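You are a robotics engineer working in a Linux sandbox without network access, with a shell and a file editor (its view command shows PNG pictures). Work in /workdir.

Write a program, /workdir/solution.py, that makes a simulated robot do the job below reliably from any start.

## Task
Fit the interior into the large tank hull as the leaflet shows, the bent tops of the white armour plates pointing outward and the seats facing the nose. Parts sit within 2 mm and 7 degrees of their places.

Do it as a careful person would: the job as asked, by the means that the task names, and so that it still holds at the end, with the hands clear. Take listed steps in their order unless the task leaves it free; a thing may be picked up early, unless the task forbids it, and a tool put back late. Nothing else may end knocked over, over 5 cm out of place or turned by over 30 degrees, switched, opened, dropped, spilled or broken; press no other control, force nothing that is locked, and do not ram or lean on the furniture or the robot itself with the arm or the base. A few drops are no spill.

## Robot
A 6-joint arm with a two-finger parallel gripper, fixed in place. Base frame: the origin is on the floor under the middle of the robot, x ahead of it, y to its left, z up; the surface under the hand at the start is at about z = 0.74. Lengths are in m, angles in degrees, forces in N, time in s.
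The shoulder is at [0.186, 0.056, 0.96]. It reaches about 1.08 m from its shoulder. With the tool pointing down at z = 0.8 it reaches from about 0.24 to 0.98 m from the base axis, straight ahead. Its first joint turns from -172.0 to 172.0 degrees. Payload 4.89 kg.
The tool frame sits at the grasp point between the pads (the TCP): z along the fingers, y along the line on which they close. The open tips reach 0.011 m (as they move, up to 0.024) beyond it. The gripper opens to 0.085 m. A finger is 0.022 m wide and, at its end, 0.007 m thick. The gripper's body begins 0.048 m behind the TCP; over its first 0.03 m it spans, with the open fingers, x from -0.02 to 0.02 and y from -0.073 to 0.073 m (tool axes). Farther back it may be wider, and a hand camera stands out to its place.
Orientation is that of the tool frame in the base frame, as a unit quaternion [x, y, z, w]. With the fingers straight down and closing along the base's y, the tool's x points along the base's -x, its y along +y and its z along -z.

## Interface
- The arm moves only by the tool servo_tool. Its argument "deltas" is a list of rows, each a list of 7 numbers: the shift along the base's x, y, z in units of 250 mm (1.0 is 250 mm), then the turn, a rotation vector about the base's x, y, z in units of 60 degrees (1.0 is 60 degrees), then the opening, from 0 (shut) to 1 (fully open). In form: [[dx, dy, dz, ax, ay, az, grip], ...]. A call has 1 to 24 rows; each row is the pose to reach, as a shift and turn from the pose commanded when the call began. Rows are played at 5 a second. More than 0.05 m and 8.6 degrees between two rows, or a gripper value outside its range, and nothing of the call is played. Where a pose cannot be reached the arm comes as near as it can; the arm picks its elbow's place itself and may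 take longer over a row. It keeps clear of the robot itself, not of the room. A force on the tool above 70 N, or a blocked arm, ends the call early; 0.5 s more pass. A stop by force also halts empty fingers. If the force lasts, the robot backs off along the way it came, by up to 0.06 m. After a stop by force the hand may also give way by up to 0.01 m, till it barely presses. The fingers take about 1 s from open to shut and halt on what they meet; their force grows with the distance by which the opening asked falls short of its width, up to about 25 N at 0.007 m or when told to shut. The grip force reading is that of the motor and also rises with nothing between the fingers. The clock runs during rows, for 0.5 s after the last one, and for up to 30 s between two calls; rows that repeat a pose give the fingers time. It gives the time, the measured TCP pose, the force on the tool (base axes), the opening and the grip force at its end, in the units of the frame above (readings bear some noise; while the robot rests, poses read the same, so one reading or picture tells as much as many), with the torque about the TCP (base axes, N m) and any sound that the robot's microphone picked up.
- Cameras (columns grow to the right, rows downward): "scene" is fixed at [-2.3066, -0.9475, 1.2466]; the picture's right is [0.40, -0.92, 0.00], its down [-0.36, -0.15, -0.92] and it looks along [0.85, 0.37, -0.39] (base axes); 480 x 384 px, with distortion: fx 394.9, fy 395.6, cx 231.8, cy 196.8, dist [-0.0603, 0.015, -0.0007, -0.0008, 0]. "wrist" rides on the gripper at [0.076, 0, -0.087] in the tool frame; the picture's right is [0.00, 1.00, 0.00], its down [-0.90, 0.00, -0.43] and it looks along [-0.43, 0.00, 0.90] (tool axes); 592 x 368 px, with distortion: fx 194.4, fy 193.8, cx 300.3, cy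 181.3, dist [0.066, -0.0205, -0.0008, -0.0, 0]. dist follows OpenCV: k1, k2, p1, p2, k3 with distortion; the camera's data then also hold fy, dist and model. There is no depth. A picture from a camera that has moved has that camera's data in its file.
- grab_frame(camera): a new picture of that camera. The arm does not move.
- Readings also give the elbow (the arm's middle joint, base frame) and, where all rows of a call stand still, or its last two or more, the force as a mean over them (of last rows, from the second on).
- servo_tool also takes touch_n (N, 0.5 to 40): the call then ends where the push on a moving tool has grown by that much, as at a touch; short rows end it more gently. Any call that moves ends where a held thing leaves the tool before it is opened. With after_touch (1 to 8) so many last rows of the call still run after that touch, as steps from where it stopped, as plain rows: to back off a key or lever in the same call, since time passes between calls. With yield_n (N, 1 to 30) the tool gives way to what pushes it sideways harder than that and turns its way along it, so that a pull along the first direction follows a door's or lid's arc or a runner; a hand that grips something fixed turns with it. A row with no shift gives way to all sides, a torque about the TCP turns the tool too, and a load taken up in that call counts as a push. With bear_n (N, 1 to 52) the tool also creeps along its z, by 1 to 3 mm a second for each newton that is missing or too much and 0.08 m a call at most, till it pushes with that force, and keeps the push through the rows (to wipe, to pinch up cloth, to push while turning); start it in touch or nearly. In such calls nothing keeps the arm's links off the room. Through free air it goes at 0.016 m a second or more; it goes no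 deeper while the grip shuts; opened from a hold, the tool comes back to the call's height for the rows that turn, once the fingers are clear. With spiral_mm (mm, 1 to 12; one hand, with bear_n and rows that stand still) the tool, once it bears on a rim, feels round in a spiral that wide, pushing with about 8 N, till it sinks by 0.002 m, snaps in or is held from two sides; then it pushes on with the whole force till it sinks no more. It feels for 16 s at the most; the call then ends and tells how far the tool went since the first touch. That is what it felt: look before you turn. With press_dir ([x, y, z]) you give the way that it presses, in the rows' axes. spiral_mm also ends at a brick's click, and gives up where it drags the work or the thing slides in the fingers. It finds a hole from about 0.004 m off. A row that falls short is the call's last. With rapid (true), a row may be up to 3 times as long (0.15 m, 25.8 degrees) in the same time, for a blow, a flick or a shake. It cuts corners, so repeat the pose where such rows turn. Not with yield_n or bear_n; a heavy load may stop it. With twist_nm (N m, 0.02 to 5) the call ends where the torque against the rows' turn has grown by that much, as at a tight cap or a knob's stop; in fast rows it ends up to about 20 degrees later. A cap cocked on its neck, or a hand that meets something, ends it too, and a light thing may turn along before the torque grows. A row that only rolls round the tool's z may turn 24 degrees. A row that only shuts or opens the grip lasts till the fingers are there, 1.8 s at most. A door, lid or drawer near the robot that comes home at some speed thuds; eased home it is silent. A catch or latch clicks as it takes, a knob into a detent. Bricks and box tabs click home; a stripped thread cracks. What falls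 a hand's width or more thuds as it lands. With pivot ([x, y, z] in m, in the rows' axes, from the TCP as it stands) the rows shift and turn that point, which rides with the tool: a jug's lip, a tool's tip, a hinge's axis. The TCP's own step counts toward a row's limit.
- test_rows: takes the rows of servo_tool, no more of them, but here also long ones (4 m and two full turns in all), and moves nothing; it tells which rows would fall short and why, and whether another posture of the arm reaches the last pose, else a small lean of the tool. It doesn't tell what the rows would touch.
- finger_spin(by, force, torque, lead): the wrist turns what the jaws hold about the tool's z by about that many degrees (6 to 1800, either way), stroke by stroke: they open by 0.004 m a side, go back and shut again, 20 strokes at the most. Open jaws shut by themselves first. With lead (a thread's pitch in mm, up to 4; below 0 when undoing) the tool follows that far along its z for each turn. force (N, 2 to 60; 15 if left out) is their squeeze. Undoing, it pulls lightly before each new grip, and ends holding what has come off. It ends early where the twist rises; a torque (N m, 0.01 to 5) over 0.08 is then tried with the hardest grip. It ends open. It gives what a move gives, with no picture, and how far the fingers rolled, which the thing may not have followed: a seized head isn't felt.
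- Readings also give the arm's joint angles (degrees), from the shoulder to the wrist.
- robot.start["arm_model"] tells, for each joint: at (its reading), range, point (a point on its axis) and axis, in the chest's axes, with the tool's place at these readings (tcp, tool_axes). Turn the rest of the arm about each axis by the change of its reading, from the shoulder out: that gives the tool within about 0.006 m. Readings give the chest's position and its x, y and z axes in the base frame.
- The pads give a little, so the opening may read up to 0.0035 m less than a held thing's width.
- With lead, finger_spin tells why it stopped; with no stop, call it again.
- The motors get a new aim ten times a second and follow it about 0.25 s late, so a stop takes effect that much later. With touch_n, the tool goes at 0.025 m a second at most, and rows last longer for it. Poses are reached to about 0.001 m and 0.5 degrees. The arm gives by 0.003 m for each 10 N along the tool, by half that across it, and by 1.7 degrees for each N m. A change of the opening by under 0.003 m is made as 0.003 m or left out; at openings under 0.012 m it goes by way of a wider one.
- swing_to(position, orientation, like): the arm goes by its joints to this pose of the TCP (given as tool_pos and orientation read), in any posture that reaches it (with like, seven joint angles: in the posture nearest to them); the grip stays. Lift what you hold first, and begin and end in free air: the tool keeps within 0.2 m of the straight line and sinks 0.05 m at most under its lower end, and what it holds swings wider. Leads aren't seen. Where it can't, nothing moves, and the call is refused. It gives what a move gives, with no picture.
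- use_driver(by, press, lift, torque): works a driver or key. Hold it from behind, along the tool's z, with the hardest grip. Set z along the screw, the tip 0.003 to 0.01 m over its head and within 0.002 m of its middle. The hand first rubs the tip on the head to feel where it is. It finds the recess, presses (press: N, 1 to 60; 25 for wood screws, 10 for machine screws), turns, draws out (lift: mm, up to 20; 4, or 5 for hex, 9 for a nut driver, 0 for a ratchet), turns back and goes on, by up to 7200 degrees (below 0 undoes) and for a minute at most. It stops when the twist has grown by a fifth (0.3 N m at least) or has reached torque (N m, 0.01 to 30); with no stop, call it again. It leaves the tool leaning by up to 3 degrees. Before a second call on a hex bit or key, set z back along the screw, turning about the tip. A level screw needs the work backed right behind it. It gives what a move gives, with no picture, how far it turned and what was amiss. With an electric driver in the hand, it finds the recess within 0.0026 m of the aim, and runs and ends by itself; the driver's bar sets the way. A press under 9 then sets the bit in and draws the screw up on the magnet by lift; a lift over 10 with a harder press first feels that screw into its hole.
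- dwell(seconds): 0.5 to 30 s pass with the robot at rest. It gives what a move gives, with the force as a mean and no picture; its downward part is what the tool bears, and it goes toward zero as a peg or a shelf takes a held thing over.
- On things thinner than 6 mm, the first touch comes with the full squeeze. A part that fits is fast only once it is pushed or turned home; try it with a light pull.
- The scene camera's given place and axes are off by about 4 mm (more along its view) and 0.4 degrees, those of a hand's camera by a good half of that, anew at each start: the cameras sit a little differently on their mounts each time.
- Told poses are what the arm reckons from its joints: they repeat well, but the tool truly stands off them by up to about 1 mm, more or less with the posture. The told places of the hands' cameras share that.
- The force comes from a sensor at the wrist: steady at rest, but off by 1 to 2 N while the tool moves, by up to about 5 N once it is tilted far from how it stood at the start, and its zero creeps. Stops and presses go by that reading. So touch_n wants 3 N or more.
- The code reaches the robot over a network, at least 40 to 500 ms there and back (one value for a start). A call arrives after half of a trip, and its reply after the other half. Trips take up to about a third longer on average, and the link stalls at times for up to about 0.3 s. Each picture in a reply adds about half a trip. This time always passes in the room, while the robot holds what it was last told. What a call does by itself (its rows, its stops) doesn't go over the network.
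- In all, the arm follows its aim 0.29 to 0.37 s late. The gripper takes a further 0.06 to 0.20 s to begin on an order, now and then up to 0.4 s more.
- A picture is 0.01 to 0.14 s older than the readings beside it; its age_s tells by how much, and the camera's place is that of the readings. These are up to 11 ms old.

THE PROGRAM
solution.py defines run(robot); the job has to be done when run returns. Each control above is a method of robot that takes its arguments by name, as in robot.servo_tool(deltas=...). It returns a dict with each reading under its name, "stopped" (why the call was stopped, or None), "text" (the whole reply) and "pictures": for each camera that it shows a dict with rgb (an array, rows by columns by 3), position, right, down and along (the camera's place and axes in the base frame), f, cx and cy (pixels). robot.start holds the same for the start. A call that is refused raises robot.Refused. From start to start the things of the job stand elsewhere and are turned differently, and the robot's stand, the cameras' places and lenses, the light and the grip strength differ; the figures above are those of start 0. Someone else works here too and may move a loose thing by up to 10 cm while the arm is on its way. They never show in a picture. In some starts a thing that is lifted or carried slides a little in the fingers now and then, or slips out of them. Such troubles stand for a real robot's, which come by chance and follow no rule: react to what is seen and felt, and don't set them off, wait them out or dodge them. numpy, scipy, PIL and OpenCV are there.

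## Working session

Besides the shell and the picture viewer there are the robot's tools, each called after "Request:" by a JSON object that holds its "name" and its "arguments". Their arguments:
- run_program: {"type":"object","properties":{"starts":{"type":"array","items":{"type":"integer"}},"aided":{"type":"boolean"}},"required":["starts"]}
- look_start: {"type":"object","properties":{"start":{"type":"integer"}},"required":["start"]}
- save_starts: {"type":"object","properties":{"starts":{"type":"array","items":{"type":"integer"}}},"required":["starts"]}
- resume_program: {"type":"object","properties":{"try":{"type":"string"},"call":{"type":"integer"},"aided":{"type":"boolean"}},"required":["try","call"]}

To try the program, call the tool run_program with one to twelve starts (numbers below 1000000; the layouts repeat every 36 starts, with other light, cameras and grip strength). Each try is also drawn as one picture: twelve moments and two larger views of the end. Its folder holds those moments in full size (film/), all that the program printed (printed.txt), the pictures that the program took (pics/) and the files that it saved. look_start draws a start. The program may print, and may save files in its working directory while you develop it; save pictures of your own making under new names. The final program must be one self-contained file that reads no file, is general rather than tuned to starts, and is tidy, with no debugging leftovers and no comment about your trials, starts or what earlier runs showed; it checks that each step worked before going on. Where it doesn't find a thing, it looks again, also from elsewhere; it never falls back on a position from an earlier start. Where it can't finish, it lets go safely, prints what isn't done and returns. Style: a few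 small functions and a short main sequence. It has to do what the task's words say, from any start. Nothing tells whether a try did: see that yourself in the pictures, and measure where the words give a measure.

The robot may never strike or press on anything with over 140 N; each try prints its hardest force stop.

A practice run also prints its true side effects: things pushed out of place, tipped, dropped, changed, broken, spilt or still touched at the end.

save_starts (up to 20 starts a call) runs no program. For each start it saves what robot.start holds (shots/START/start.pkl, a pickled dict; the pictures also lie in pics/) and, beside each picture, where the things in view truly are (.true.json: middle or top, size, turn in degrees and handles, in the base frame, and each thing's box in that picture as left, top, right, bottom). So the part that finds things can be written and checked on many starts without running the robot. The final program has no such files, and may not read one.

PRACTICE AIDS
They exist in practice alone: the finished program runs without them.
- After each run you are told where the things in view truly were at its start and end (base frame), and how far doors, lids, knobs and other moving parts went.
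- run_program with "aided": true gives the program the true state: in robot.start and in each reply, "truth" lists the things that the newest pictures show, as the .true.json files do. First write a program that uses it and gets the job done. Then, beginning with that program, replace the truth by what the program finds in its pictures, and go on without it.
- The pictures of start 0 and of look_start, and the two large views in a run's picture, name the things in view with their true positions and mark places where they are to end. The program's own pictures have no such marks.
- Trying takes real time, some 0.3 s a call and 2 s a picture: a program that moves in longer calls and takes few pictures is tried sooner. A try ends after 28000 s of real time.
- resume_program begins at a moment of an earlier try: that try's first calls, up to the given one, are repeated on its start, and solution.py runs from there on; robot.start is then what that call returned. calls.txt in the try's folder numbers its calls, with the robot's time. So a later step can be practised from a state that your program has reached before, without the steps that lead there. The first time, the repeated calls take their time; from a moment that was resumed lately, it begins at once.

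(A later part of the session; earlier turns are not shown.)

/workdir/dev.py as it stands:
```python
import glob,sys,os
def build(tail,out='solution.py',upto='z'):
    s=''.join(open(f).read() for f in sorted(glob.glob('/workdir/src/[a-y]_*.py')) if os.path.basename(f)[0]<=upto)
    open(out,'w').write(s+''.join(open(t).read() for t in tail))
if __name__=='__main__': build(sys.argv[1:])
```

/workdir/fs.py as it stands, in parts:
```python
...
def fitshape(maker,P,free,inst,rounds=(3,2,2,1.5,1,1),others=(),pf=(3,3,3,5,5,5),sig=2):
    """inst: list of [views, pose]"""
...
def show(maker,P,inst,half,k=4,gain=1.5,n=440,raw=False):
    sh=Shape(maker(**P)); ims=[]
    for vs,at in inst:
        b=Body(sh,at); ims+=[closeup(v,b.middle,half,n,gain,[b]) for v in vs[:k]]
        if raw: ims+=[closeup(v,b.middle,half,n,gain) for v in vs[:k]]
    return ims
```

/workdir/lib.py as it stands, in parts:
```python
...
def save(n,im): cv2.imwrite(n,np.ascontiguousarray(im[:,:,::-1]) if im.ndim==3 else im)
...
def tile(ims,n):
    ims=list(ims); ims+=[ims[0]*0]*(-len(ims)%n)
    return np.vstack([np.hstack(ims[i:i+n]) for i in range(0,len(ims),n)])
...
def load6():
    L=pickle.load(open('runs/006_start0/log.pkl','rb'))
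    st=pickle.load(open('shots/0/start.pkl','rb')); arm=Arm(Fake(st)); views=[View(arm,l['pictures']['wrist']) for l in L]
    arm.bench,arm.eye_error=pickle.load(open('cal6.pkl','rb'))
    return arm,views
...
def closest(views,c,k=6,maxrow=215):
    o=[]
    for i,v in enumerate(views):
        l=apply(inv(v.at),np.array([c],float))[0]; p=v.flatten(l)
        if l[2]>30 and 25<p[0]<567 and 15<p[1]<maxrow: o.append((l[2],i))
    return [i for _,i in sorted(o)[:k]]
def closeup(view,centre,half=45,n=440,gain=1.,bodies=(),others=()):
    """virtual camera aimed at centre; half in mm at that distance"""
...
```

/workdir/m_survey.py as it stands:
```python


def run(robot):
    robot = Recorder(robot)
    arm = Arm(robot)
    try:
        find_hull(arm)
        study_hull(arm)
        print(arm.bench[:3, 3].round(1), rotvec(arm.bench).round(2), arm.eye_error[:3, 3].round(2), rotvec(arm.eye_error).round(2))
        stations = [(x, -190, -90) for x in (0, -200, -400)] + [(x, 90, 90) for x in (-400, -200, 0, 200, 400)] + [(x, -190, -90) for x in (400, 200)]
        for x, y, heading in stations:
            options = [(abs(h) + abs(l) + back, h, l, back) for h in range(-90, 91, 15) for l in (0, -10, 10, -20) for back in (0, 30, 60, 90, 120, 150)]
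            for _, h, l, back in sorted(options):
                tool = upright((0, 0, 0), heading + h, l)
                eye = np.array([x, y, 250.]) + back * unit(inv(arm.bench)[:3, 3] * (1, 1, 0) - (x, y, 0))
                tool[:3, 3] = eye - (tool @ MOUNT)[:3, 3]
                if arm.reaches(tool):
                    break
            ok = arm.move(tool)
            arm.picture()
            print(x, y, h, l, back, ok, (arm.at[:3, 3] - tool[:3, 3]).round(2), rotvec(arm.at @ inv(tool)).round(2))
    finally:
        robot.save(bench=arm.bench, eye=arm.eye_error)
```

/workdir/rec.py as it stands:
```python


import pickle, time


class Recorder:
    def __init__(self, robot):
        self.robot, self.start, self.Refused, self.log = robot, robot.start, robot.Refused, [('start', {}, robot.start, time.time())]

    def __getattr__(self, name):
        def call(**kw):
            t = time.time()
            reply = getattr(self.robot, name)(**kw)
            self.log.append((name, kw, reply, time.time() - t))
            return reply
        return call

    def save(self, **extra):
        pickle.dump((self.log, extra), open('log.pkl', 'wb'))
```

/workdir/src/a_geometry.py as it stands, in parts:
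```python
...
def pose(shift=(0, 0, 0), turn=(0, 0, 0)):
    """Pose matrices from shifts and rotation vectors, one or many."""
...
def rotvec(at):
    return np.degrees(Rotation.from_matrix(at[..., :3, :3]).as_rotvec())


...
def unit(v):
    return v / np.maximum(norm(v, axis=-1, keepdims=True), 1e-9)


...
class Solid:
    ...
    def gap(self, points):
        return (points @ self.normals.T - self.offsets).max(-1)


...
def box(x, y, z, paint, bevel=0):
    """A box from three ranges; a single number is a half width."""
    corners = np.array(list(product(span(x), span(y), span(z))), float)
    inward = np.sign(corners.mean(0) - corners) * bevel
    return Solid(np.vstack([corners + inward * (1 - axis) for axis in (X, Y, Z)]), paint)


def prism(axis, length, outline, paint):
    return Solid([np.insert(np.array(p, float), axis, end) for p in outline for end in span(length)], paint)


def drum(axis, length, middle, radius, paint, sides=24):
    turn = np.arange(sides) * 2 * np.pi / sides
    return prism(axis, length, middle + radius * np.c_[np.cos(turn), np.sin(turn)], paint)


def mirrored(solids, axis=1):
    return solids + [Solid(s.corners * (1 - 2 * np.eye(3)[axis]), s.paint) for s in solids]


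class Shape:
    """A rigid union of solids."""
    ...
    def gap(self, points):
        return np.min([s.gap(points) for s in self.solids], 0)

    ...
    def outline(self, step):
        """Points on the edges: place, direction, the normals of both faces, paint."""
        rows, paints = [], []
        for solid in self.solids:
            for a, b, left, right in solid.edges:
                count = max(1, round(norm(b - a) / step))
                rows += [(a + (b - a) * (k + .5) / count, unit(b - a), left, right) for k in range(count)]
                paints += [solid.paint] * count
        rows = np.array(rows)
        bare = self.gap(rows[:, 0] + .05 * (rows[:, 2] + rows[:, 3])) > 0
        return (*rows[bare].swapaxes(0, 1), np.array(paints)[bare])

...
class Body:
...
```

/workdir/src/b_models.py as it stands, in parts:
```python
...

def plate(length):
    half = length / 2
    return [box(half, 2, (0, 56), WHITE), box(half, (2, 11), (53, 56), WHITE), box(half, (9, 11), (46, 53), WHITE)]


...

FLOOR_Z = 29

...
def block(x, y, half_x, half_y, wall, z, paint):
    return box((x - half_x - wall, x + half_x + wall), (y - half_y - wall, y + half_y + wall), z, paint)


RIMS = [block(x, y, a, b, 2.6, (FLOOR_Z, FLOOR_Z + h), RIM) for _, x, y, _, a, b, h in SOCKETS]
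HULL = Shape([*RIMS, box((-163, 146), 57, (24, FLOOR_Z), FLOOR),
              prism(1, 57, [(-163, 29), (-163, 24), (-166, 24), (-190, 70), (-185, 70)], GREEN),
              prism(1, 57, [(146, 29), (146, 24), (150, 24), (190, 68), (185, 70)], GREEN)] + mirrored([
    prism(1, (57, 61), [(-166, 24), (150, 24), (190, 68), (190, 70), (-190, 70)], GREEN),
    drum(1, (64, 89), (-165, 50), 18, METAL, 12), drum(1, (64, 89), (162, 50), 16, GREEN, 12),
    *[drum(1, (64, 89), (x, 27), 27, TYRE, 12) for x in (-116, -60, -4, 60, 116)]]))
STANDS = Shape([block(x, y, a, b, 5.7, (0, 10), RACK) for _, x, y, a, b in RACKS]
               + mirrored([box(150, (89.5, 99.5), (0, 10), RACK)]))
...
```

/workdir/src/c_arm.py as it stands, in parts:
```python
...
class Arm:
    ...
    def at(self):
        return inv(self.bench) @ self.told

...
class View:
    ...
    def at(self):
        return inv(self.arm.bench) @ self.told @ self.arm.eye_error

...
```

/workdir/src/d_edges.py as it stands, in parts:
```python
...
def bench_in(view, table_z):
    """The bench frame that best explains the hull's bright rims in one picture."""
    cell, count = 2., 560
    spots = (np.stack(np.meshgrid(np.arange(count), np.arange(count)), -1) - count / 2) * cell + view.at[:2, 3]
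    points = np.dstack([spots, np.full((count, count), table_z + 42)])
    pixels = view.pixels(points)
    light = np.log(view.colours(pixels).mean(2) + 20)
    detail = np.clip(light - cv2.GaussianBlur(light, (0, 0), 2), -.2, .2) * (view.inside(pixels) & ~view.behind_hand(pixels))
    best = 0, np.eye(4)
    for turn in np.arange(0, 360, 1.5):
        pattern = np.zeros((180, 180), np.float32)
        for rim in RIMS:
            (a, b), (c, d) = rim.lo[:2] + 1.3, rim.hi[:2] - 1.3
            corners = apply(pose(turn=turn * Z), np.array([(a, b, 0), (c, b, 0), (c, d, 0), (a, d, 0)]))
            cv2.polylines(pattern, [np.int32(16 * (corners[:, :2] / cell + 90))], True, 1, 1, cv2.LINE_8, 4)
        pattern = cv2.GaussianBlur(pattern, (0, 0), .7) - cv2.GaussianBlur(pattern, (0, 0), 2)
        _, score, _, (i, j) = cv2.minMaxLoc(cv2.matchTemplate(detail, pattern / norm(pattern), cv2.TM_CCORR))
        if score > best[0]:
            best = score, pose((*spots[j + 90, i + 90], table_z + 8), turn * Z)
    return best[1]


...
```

View /workdir/v/a.png

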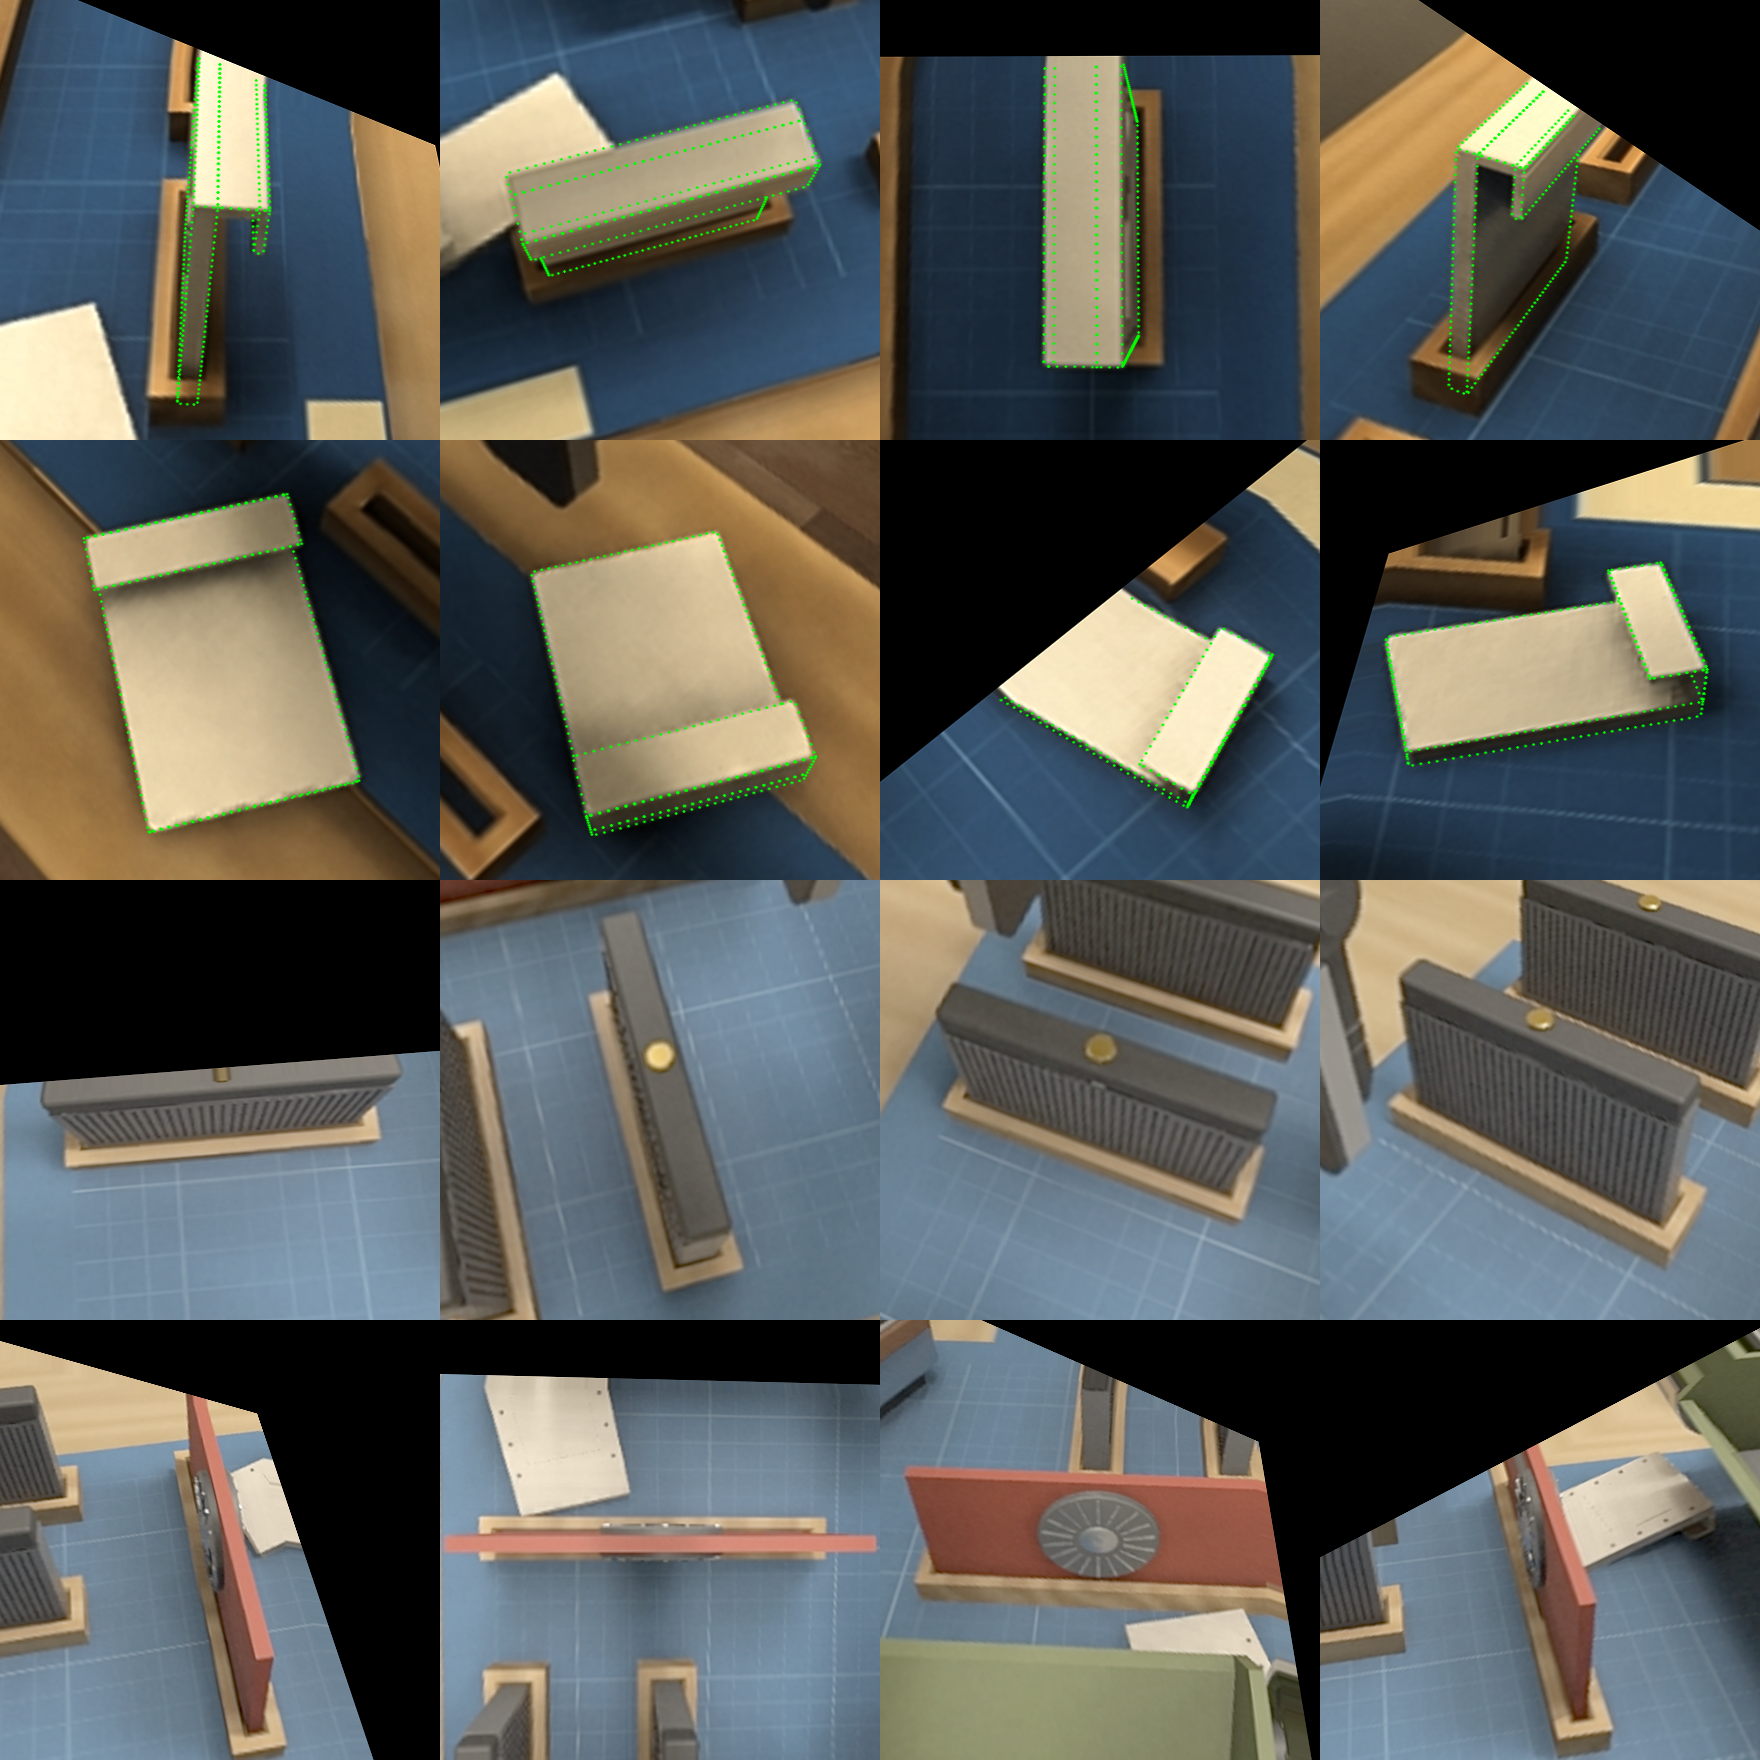

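```bash
cd /workdir && python3 - <<'E'
s=open('src/a_geometry.py').read()
s=s.replace("""        bare = self.gap(rows[:, 0] + .05 * (rows[:, 2] + rows[:, 3])) > 0
""","""        bare = np.all([self.gap(rows[:, 0] + .05 * unit(a * rows[:, 2] + b * rows[:, 3])) > 0
                       for a, b in ((1, 1), (1, -.3), (-.3, 1))], 0)
""")
open('src/a_geometry.py','w').write(s)
E
cat > t.py <<'E'
from fs import *
arm,views=load6()
ims=[]
def rad(a,b,h): return [box(a,b,(0,h),DARK),drum(2,(h,h+1.6),(0,0),2.8,ANY,12)]
inst=[[[views[i] for i in closest(views,(-335,y,28),8)],pose((-335,y,0))] for y in (21,75)]
P=dict(a=38,b=5,h=54); P=fitshape(rad,P,list(P),inst,others=[Body(STANDS)],sig=1); ims+=show(rad,P,inst[:1],55,3,1.8)[1:]
def fan(w0,w1,h,t,r,z,k): return [prism(0, t, [(-w0, 0), (w0, 0), (w1, h), (-w1, h)], RED), drum(0,k,(0,z),r,GREY)]
inst=[[[views[i] for i in closest(views,(-245,25,28),10)],pose((-245,25,0))]]
P=dict(w0=55,w1=56,h=54,t=2,r=18,z=30,k=4); P=fitshape(fan,P,list(P),inst,others=[Body(STANDS),Body(HULL)],sig=1); ims+=show(fan,P,inst,70,4,1.8)[2:]
def eb(w0,w1,h,t): return [prism(0, t, [(-w0, 0), (w0, 0), (w1, h), (-w1, h)], WHITE)]
inst=[[[views[i] for i in closest(views,(245,25,28),10)],pose((245,25,0))]]
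P=dict(w0=55,w1=56,h=54,t=2); P=fitshape(eb,P,list(P),inst,others=[Body(STANDS),Body(HULL)],sig=1); ims+=show(eb,P,inst,70,4,1.)
H=Shape([s for s in HULL.solids if s.paint!=RIM])
for c,k in (((-170,-50,40),0),((-170,-50,40),2),((160,-50,40),0),((160,-50,40),3),((-170,50,40),0),((160,50,40),1),((0,-70,30),1),((0,-70,30),4)):
    ims+=[closeup(views[closest(views,c,8)[k]],c,75,gain=1.8,bodies=[Body(H)])]
save('v/a.png',tile(ims,4))
E
python3 t.py
```

```text
{'a': 38.0, 'b': 4.72, 'h': 53.92} share 0.82 med 0.22
   [-334.89   20.84   -0.41] [-0.19 -0.09 -0.08]
   [-334.98   74.82   -0.28] [-0.14  0.04 -0.  ]
{'w0': 55.8, 'w1': 55.99, 'h': 53.2, 't': 2.05, 'r': 18.54, 'z': 30.92, 'k': 4.42} share 0.86 med 0.20
   [-244.96   24.98    0.88] [-0.09 -0.02  0.05]
{'w0': 55.96, 'w1': 55.86, 'h': 54.02, 't': 2.14} share 0.92 med 0.15
   [245.07  25.04   0.03] [-0.02 -0.18 -0.07]
```

View /workdir/v/a.png

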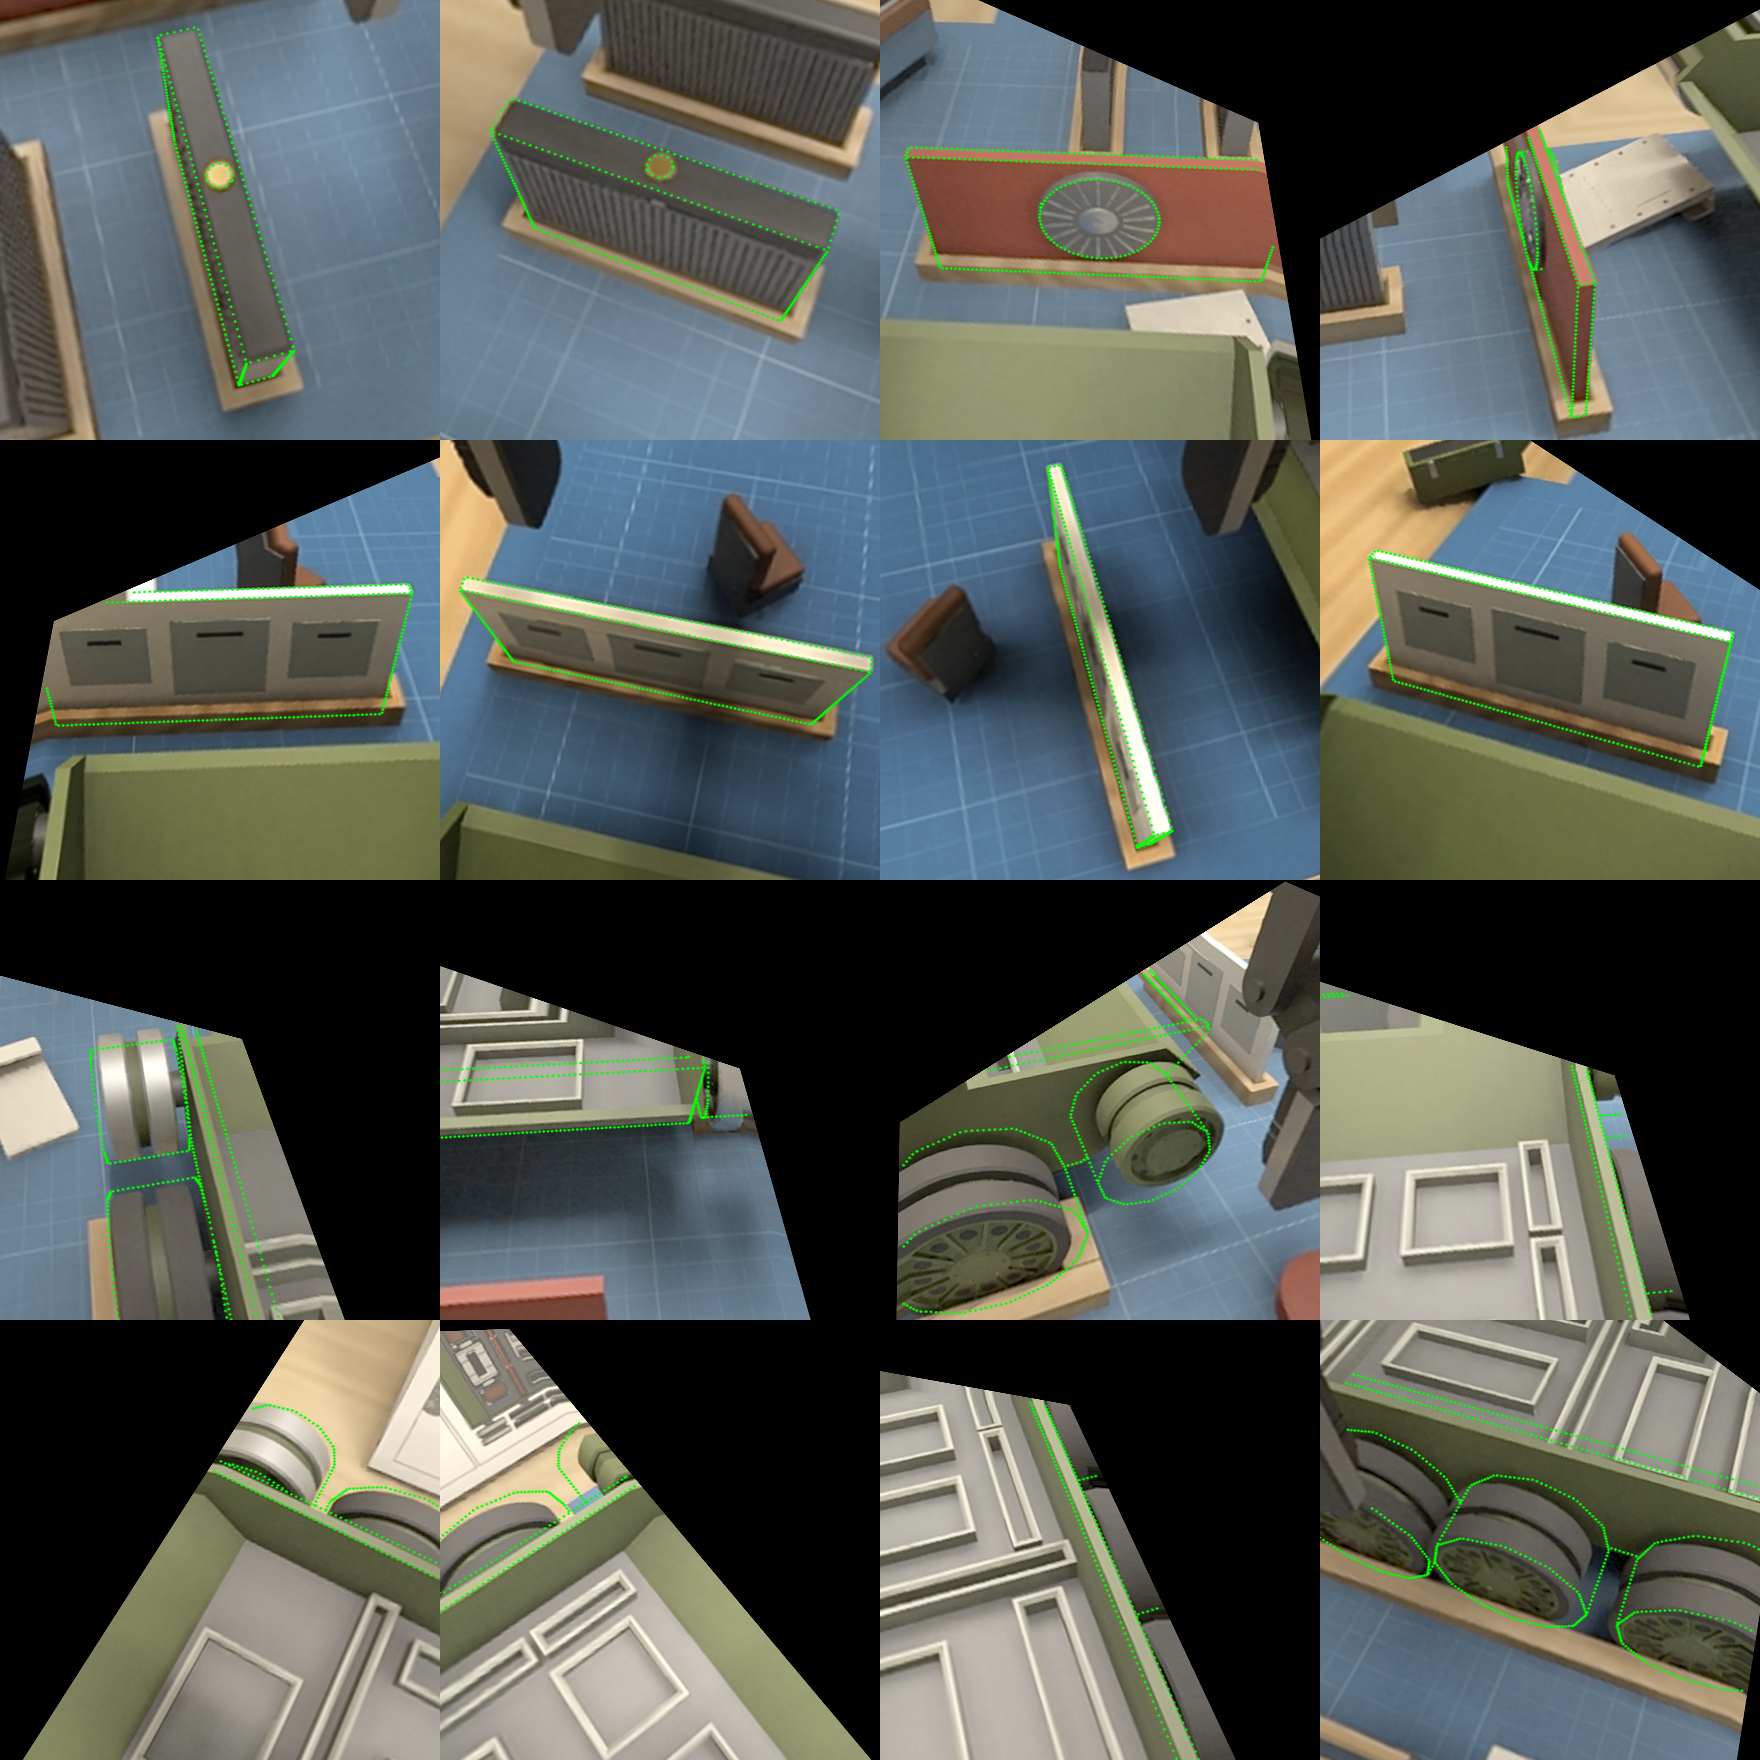

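```bash
cd /workdir && cat > t.py <<'E'
from fs import *
arm,views=load6()
def hull(h,yi,yo,rf,rt,rw,nf,nt,nw,zb,rb,nb,w0,w1,wr,wz,x0,x1,x2,x3,x4,sx,sz,sr,ix,iz,ir,i0,i1):
    return [box((rf, nf), yi, (zb, FLOOR_Z), FLOOR),
              prism(1, yi, [(rf, 29), (rf, zb), (rb, zb), (rt-rw, h), (rt, h)], GREEN),
              prism(1, yi, [(nf, 29), (nf, zb), (nb, zb), (nt+nw, h), (nt, h)], GREEN)] + mirrored([
    prism(1, (yi, yo), [(rb, zb), (nb, zb), (nt+nw, h), (rt-rw, h)], GREEN),
    drum(1, (w0, w1), (sx, sz), sr, METAL, 20), drum(1, (i0, i1), (ix, iz), ir, GREEN, 20),
    *[drum(1, (w0, w1), (x, wz), wr, TYRE, 20) for x in (x0,x1,x2,x3,x4)]])
P=dict(h=64,yi=58,yo=62,rf=-163,rt=-185,rw=5,nf=146,nt=184,nw=6,zb=24,rb=-166,nb=150,w0=67,w1=88,wr=26,wz=26,x0=-116,x1=-60,x2=-4,x3=60,x4=116,sx=-165,sz=46,sr=21,ix=168,iz=52,ir=14,i0=67,i1=85)
vs=[views[i] for i in list(range(12))+[18,20,22,23,24,25,26,27,28,29,30,31,45,46,48,49,50,51]]
inst=[[vs,np.eye(4)]]
P=fitshape(hull,P,list(P),inst,(5,4,3,3,2,2,1.5,1),pf=(.01,)*6,others=[Body(STANDS)],sig=2)
H=Shape(hull(**P)); ims=[]
for c,i in (((-170,-50,40),22),((-170,-50,40),18),((-170,50,40),46),((-170,50,40),45),((160,-50,40),31),((160,-50,40),30),((170,0,40),49),((160,50,40),50),((0,-70,30),26),((0,-70,30),27),((160,0,30),11),((-160,0,30),3)):
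    ims+=[closeup(views[i],c,75,gain=1.8,bodies=[Body(H)])]
save('v/a.png',tile(ims,4))
E
python3 t.py
```

```text
{'h': 66.11, 'yi': 58.86, 'yo': 61.97, 'rf': -163.0, 'rt': -181.41, 'rw': 10.0, 'nf': 146.0, 'nt': 183.8, 'nw': 6.0, 'zb': 24.25, 'rb': -165.27, 'nb': 156.88, 'w0': 66.84, 'w1': 88.78, 'wr': 25.99, 'wz': 25.61, 'x0': -116.09, 'x1': -62.04, 'x2': -8.01, 'x3': 56.02, 'x4': 112.08, 'sx': -167.1, 'sz': 48.93, 'sr': 18.77, 'ix': 168.05, 'iz': 50.95, 'ir': 15.34, 'i0': 66.77, 'i1': 86.67} share 0.77 med 0.20
   [-0.    0.03  0.  ] [0.04 0.   0.02]
```

View /workdir/v/a.png

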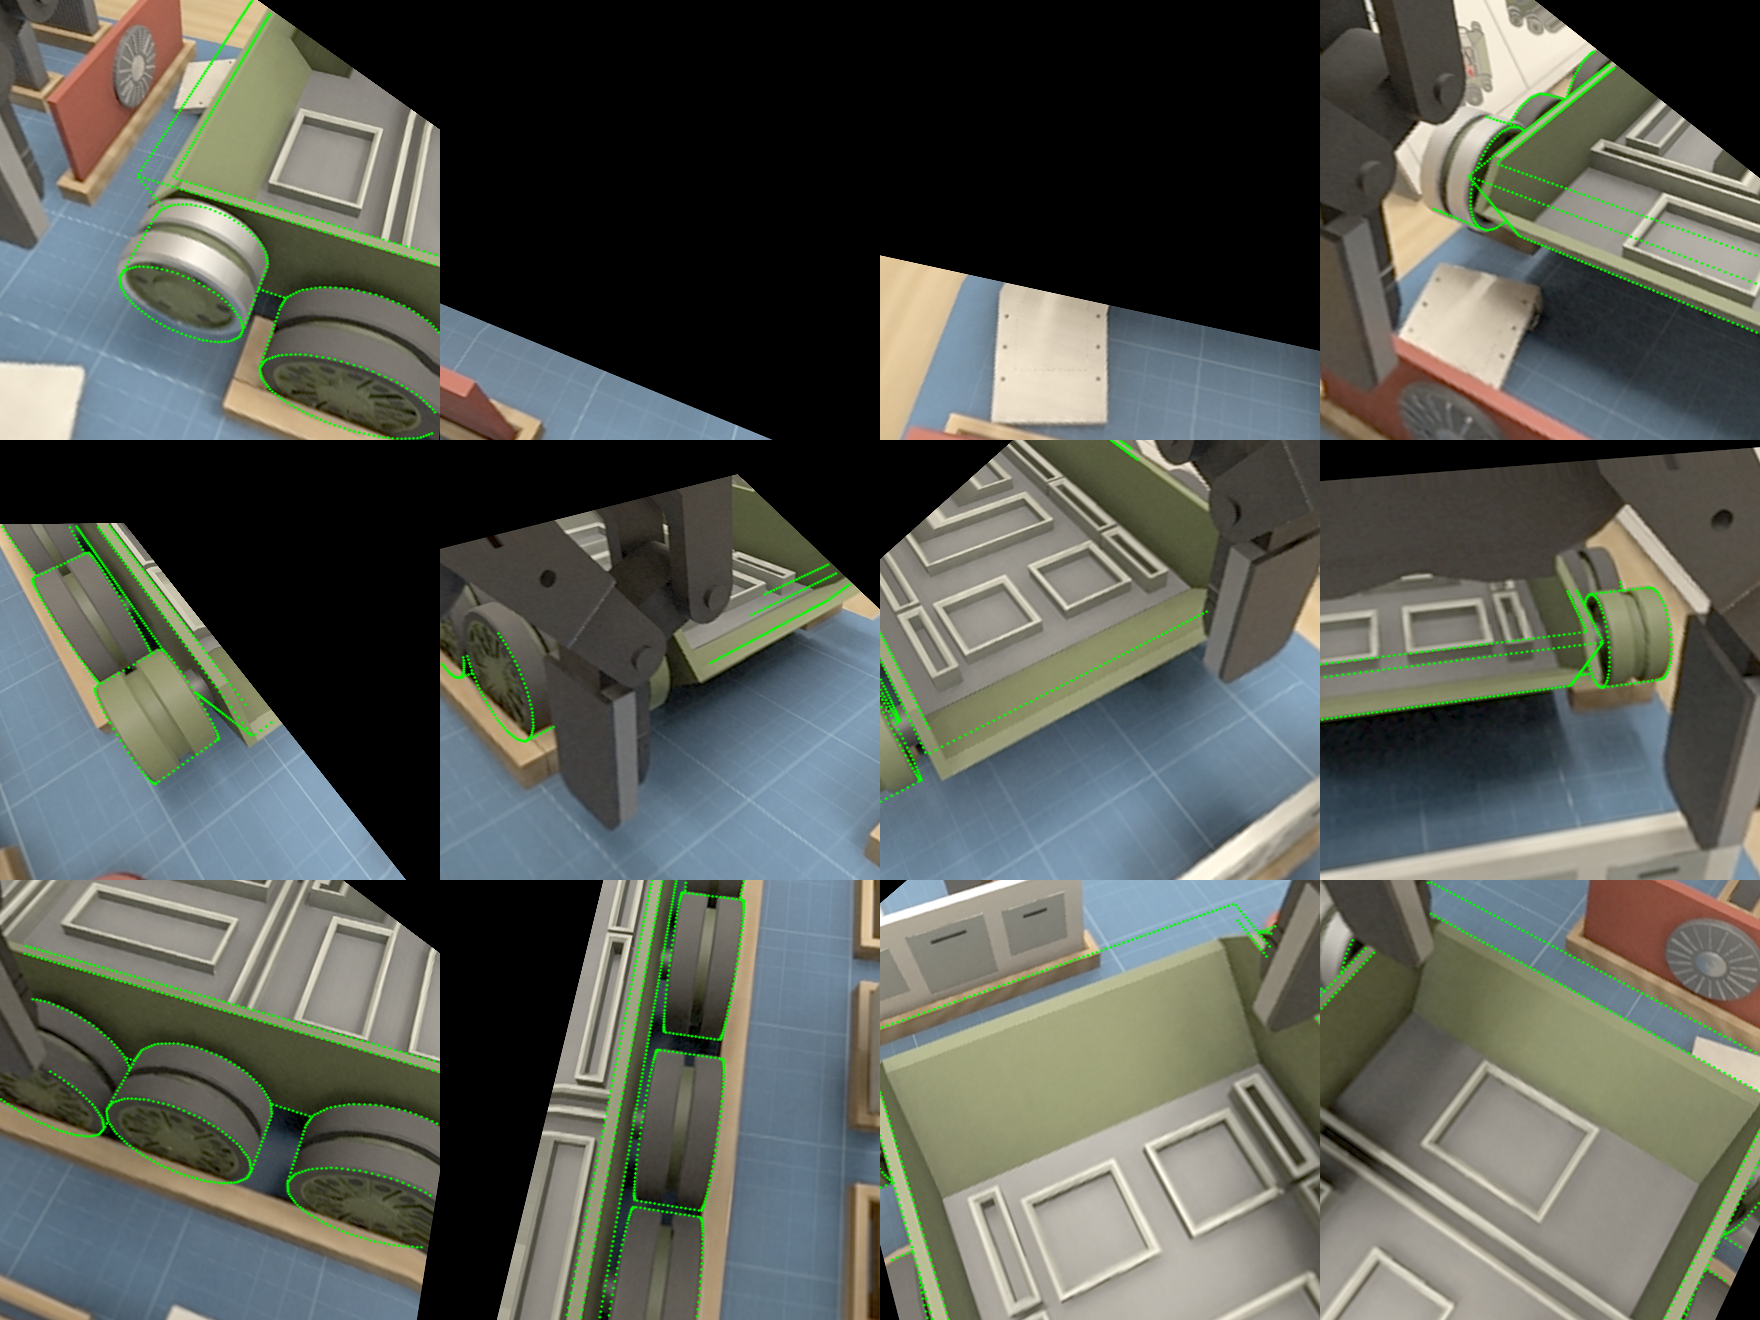

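```bash
cd /workdir && cat > t.py <<'E'
from fs import *
arm,views=load6()
def hull(h,yi,yo,zb,rb,nb,rt,rh,rx,rz,rk,nt,nh,nx,nz,nk,rf,nf):
    return [box((rf, nf), yi, (zb, FLOOR_Z), FLOOR),
              prism(1, yo, [(rf, 29), (rf, zb), (rb, zb), (rx, rz), (rt, rh)], GREEN),
              prism(1, yo, [(nf, 29), (nf, zb), (nb, zb), (nx, nz), (nt, nh)], GREEN)] + mirrored([
    prism(1, (yi, yo), [(rb, zb), (nb, zb), (nx, nz),(nk,h), (rk, h),(rx,rz)], GREEN),
    drum(1, (67, 89), (-167, 49), 19, METAL, 20), drum(1, (67, 87), (168, 51), 15, GREEN, 20),
    *[drum(1, (67, 89), (x, 26), 26, TYRE, 20) for x in (-116,-62,-8,56,112)]])
P=dict(h=66,yi=58.5,yo=62,zb=24,rb=-165,nb=157,rt=-180,rh=58,rx=-184,rz=54,rk=-178,nt=183,nh=56,nx=188,nz=53,nk=178,rf=-163,nf=146)
vs=[views[i] for i in list(range(12))+[20,22,23,24,25,26,27,28,29,30,31,45,48,49,50,51]]
inst=[[vs,np.eye(4)]]
P=fitshape(hull,P,list(P)[:-2],inst,(6,5,4,3,3,2,1.5,1),pf=(.01,)*6,others=[Body(STANDS)],sig=2)
H=Shape(hull(**P)); ims=[]
for c,i in (((-170,-50,40),22),((-170,50,40),45),((160,-50,40),31),((160,-50,40),30),((170,0,40),49),((160,50,40),50),((160,0,30),11),((-160,0,30),3)):
    ims+=[closeup(views[i],c,75,gain=1.8,bodies=[Body(H)])]
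save('v/a.png',tile(ims,4))
E
python3 t.py
```

```text
{'h': 66.4, 'yi': 58.86, 'yo': 61.98, 'zb': 25.66, 'rb': -161.86, 'nb': 158.18, 'rt': -182.34, 'rh': 57.75, 'rx': -185.44, 'rz': 52.46, 'rk': -178.16, 'nt': 181.36, 'nh': 57.4, 'nx': 190.03, 'nz': 52.45, 'nk': 175.93} share 0.78 med 0.22
   [-0.05  0.06 -0.29] [0.04 0.   0.02]
```

View /workdir/v/a.png

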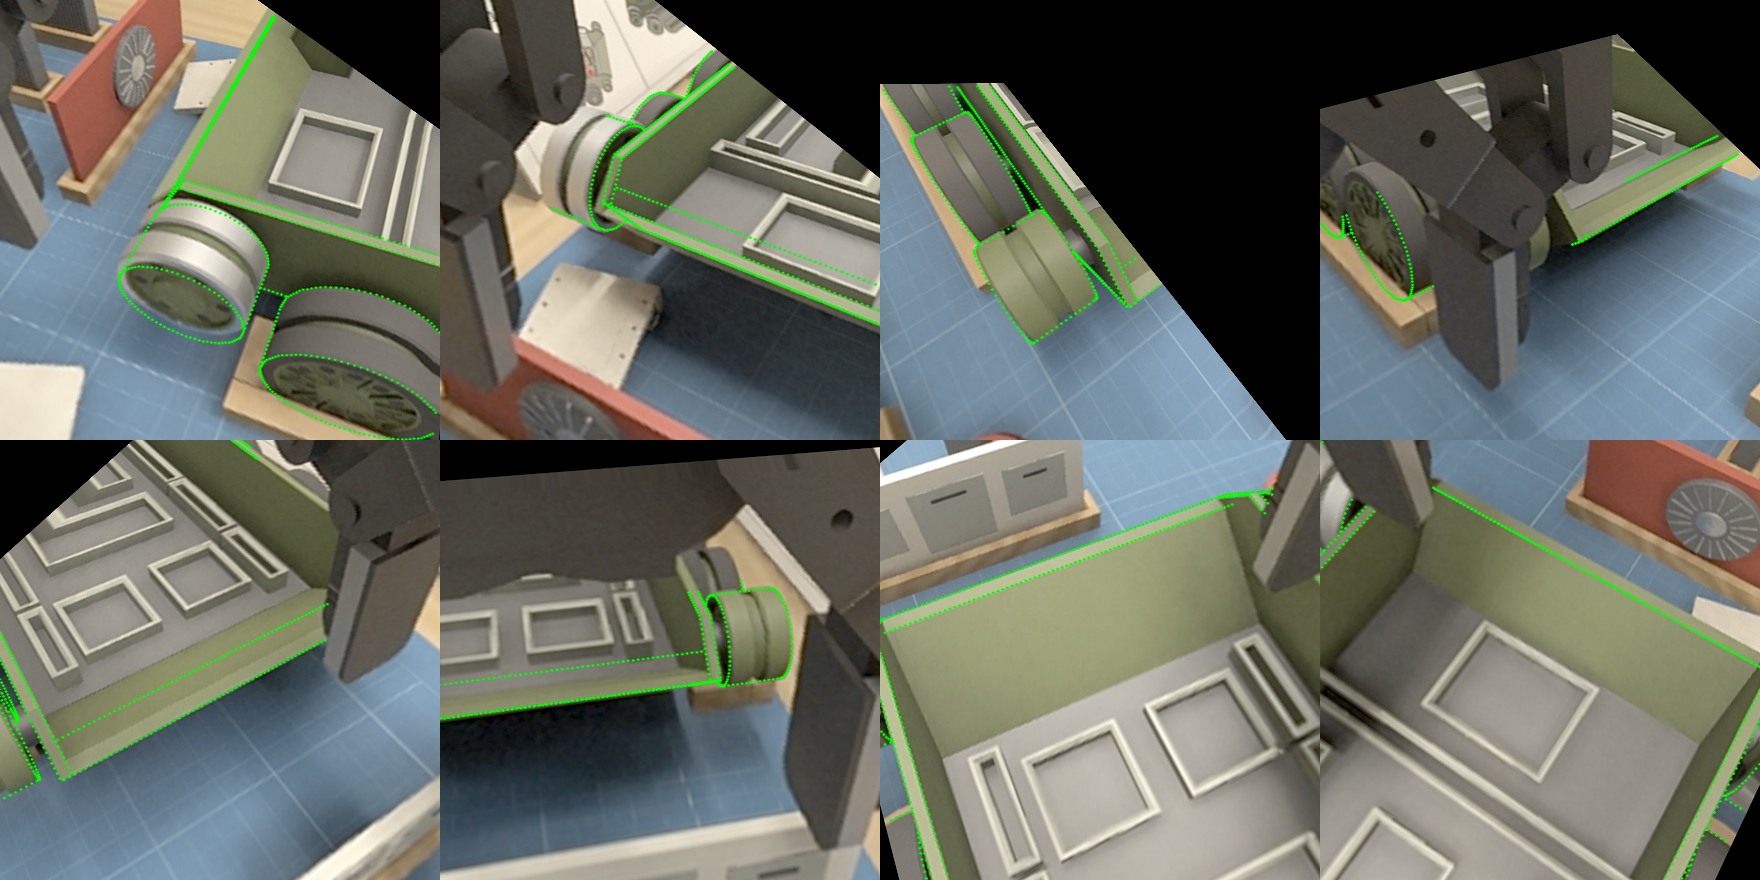

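```bash
cd /workdir && python3 - <<'E'
s=open('src/b_models.py').read()
a=s.index('def plate(length)'); b=s.index('FLOOR_Z = 29')
s=s[:a]+'''def plate(half):
    return [box(half, 2, (0, 56), WHITE), box(half, (2, 10.8), (54.2, 56), WHITE),
            box(half, (9.2, 10.8), (45.4, 54.2), WHITE)]


SHAPES = {name: Shape(solids) for name, solids in {
    'gearbox': [box(15.2, 20.6, (0, 41), METAL), drum(1, 14.4, (0, 46), 6, DARK, 16)] + mirrored([
        drum(1, (20.6, 26.5), (0, 27), 8, METAL, 12), drum(1, (26.5, 30), (0, 27), 14.9, GREY),
        drum(1, (30, 42), (0, 27), 15.2, BROWN), drum(1, (42, 45.5), (0, 27), 14.9, GREY)]),
    'engine': [box(32, 12, (0, 9.5), DARK), box(39.5, 15.5, (9.5, 30), METAL),
               drum(2, (30, 52.7), (0, 0), 6, GREY, 16), drum(2, (52.7, 60), (0, 0), 3, GREY, 12)] + mirrored([
        prism(0, 35, [(3, 30), (16, 30), (21, 44), (8.2, 46)], METAL),
        box(35.7, (8.3, 19.7), (44.5, 50.8), DARK, 1.2), box(32.6, (17, 22.9), (33.8, 42.2), BROWN)]),
    'air cleaner': [drum(2, (0, 10), (0, 0), 16, RED, 32), drum(2, (10, 11), (0, 0), 17, RED, 32),
                    drum(2, (11, 13.6), (0, 0), 2.4, METAL, 6)],
    'radiator': [box(38, 4.8, (0, 53.7), DARK), drum(2, (53.7, 55.3), (0, 0), 2.8, ANY, 12)],
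    'locker': [box(11, 28, (0, 20.5), OLIVE), box(8.6, 25, (20.5, 20.9), DARK)],
    'seat': [box(13, 13, (0, 12), DARK), box((-13, -11.8), 10.8, (12, 40), DARK),
             box((-8, 13), 12.1, (12, 18.2), BROWN, 1.1), box((-11.8, -6.2), 12.8, (17.5, 44), BROWN, 1.1)],
    'fan bulkhead': [box(2, 56, (0, 54), RED), drum(0, 4.4, (0, 31.7), 18.5, GREY)],
    'engine bulkhead': [box(2, 56, (0, 54), WHITE), box(2.3, (-16, 16), (12, 47), GREY)]
    + mirrored([box(2.3, (22, 50), (18, 46), GREY)]),
    'long plate': plate(26), 'medium plate': plate(20), 'short plate': plate(15)}.items()}

'''+s[b:]
a=s.index('HULL = Shape('); b=s.index('STANDS =')
s=s[:a]+'''HULL = Shape([*RIMS, box((-163, 146), 59, (25, FLOOR_Z), FLOOR),
              prism(1, 59, [(-163, 29), (-163, 25), (-185, 53), (-180, 53)], GREEN),
              prism(1, 59, [(146, 29), (146, 25), (158, 25), (190, 53), (182, 53)], GREEN)] + mirrored([
    prism(1, (58.8, 62), [(-163, 25), (158, 25), (190, 53), (176, 66), (-178, 66), (-185, 53)], GREEN),
    drum(1, (67, 89), (-167, 49), 19, METAL, 16), drum(1, (67, 87), (168, 51), 15, GREEN, 16),
    *[drum(1, (67, 89), (x, 26), 26, TYRE, 16) for x in (-116, -62, -8, 56, 112)]]))
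'''+s[b:]
s=s.replace("block(x, y, a, b, 5.7,","block(x, y, a, b, 5.6,")
open('src/b_models.py','w').write(s)
s=open('m_survey.py').read()
s=s.replace("            print(x, y, h, l, back, ok, (arm.at[:3, 3] - tool[:3, 3]).round(2), rotvec(arm.at @ inv(tool)).round(2))\n","            ok or print('stopped', x, y)\n")
s=s.replace("print(arm.bench[:3, 3].round(1), rotvec(arm.bench).round(2), arm.eye_error[:3, 3].round(2), rotvec(arm.eye_error).round(2))","print(arm.bench[:3, 3].round(1), rotvec(arm.bench).round(2))")
open('m_survey.py','w').write(s)
E
sed -i 's/table_z + 42/table_z + 43/' src/d_edges.py; python3 dev.py rec.py m_survey.py && python3 -c "import solution"
```

```text
(no output)
```

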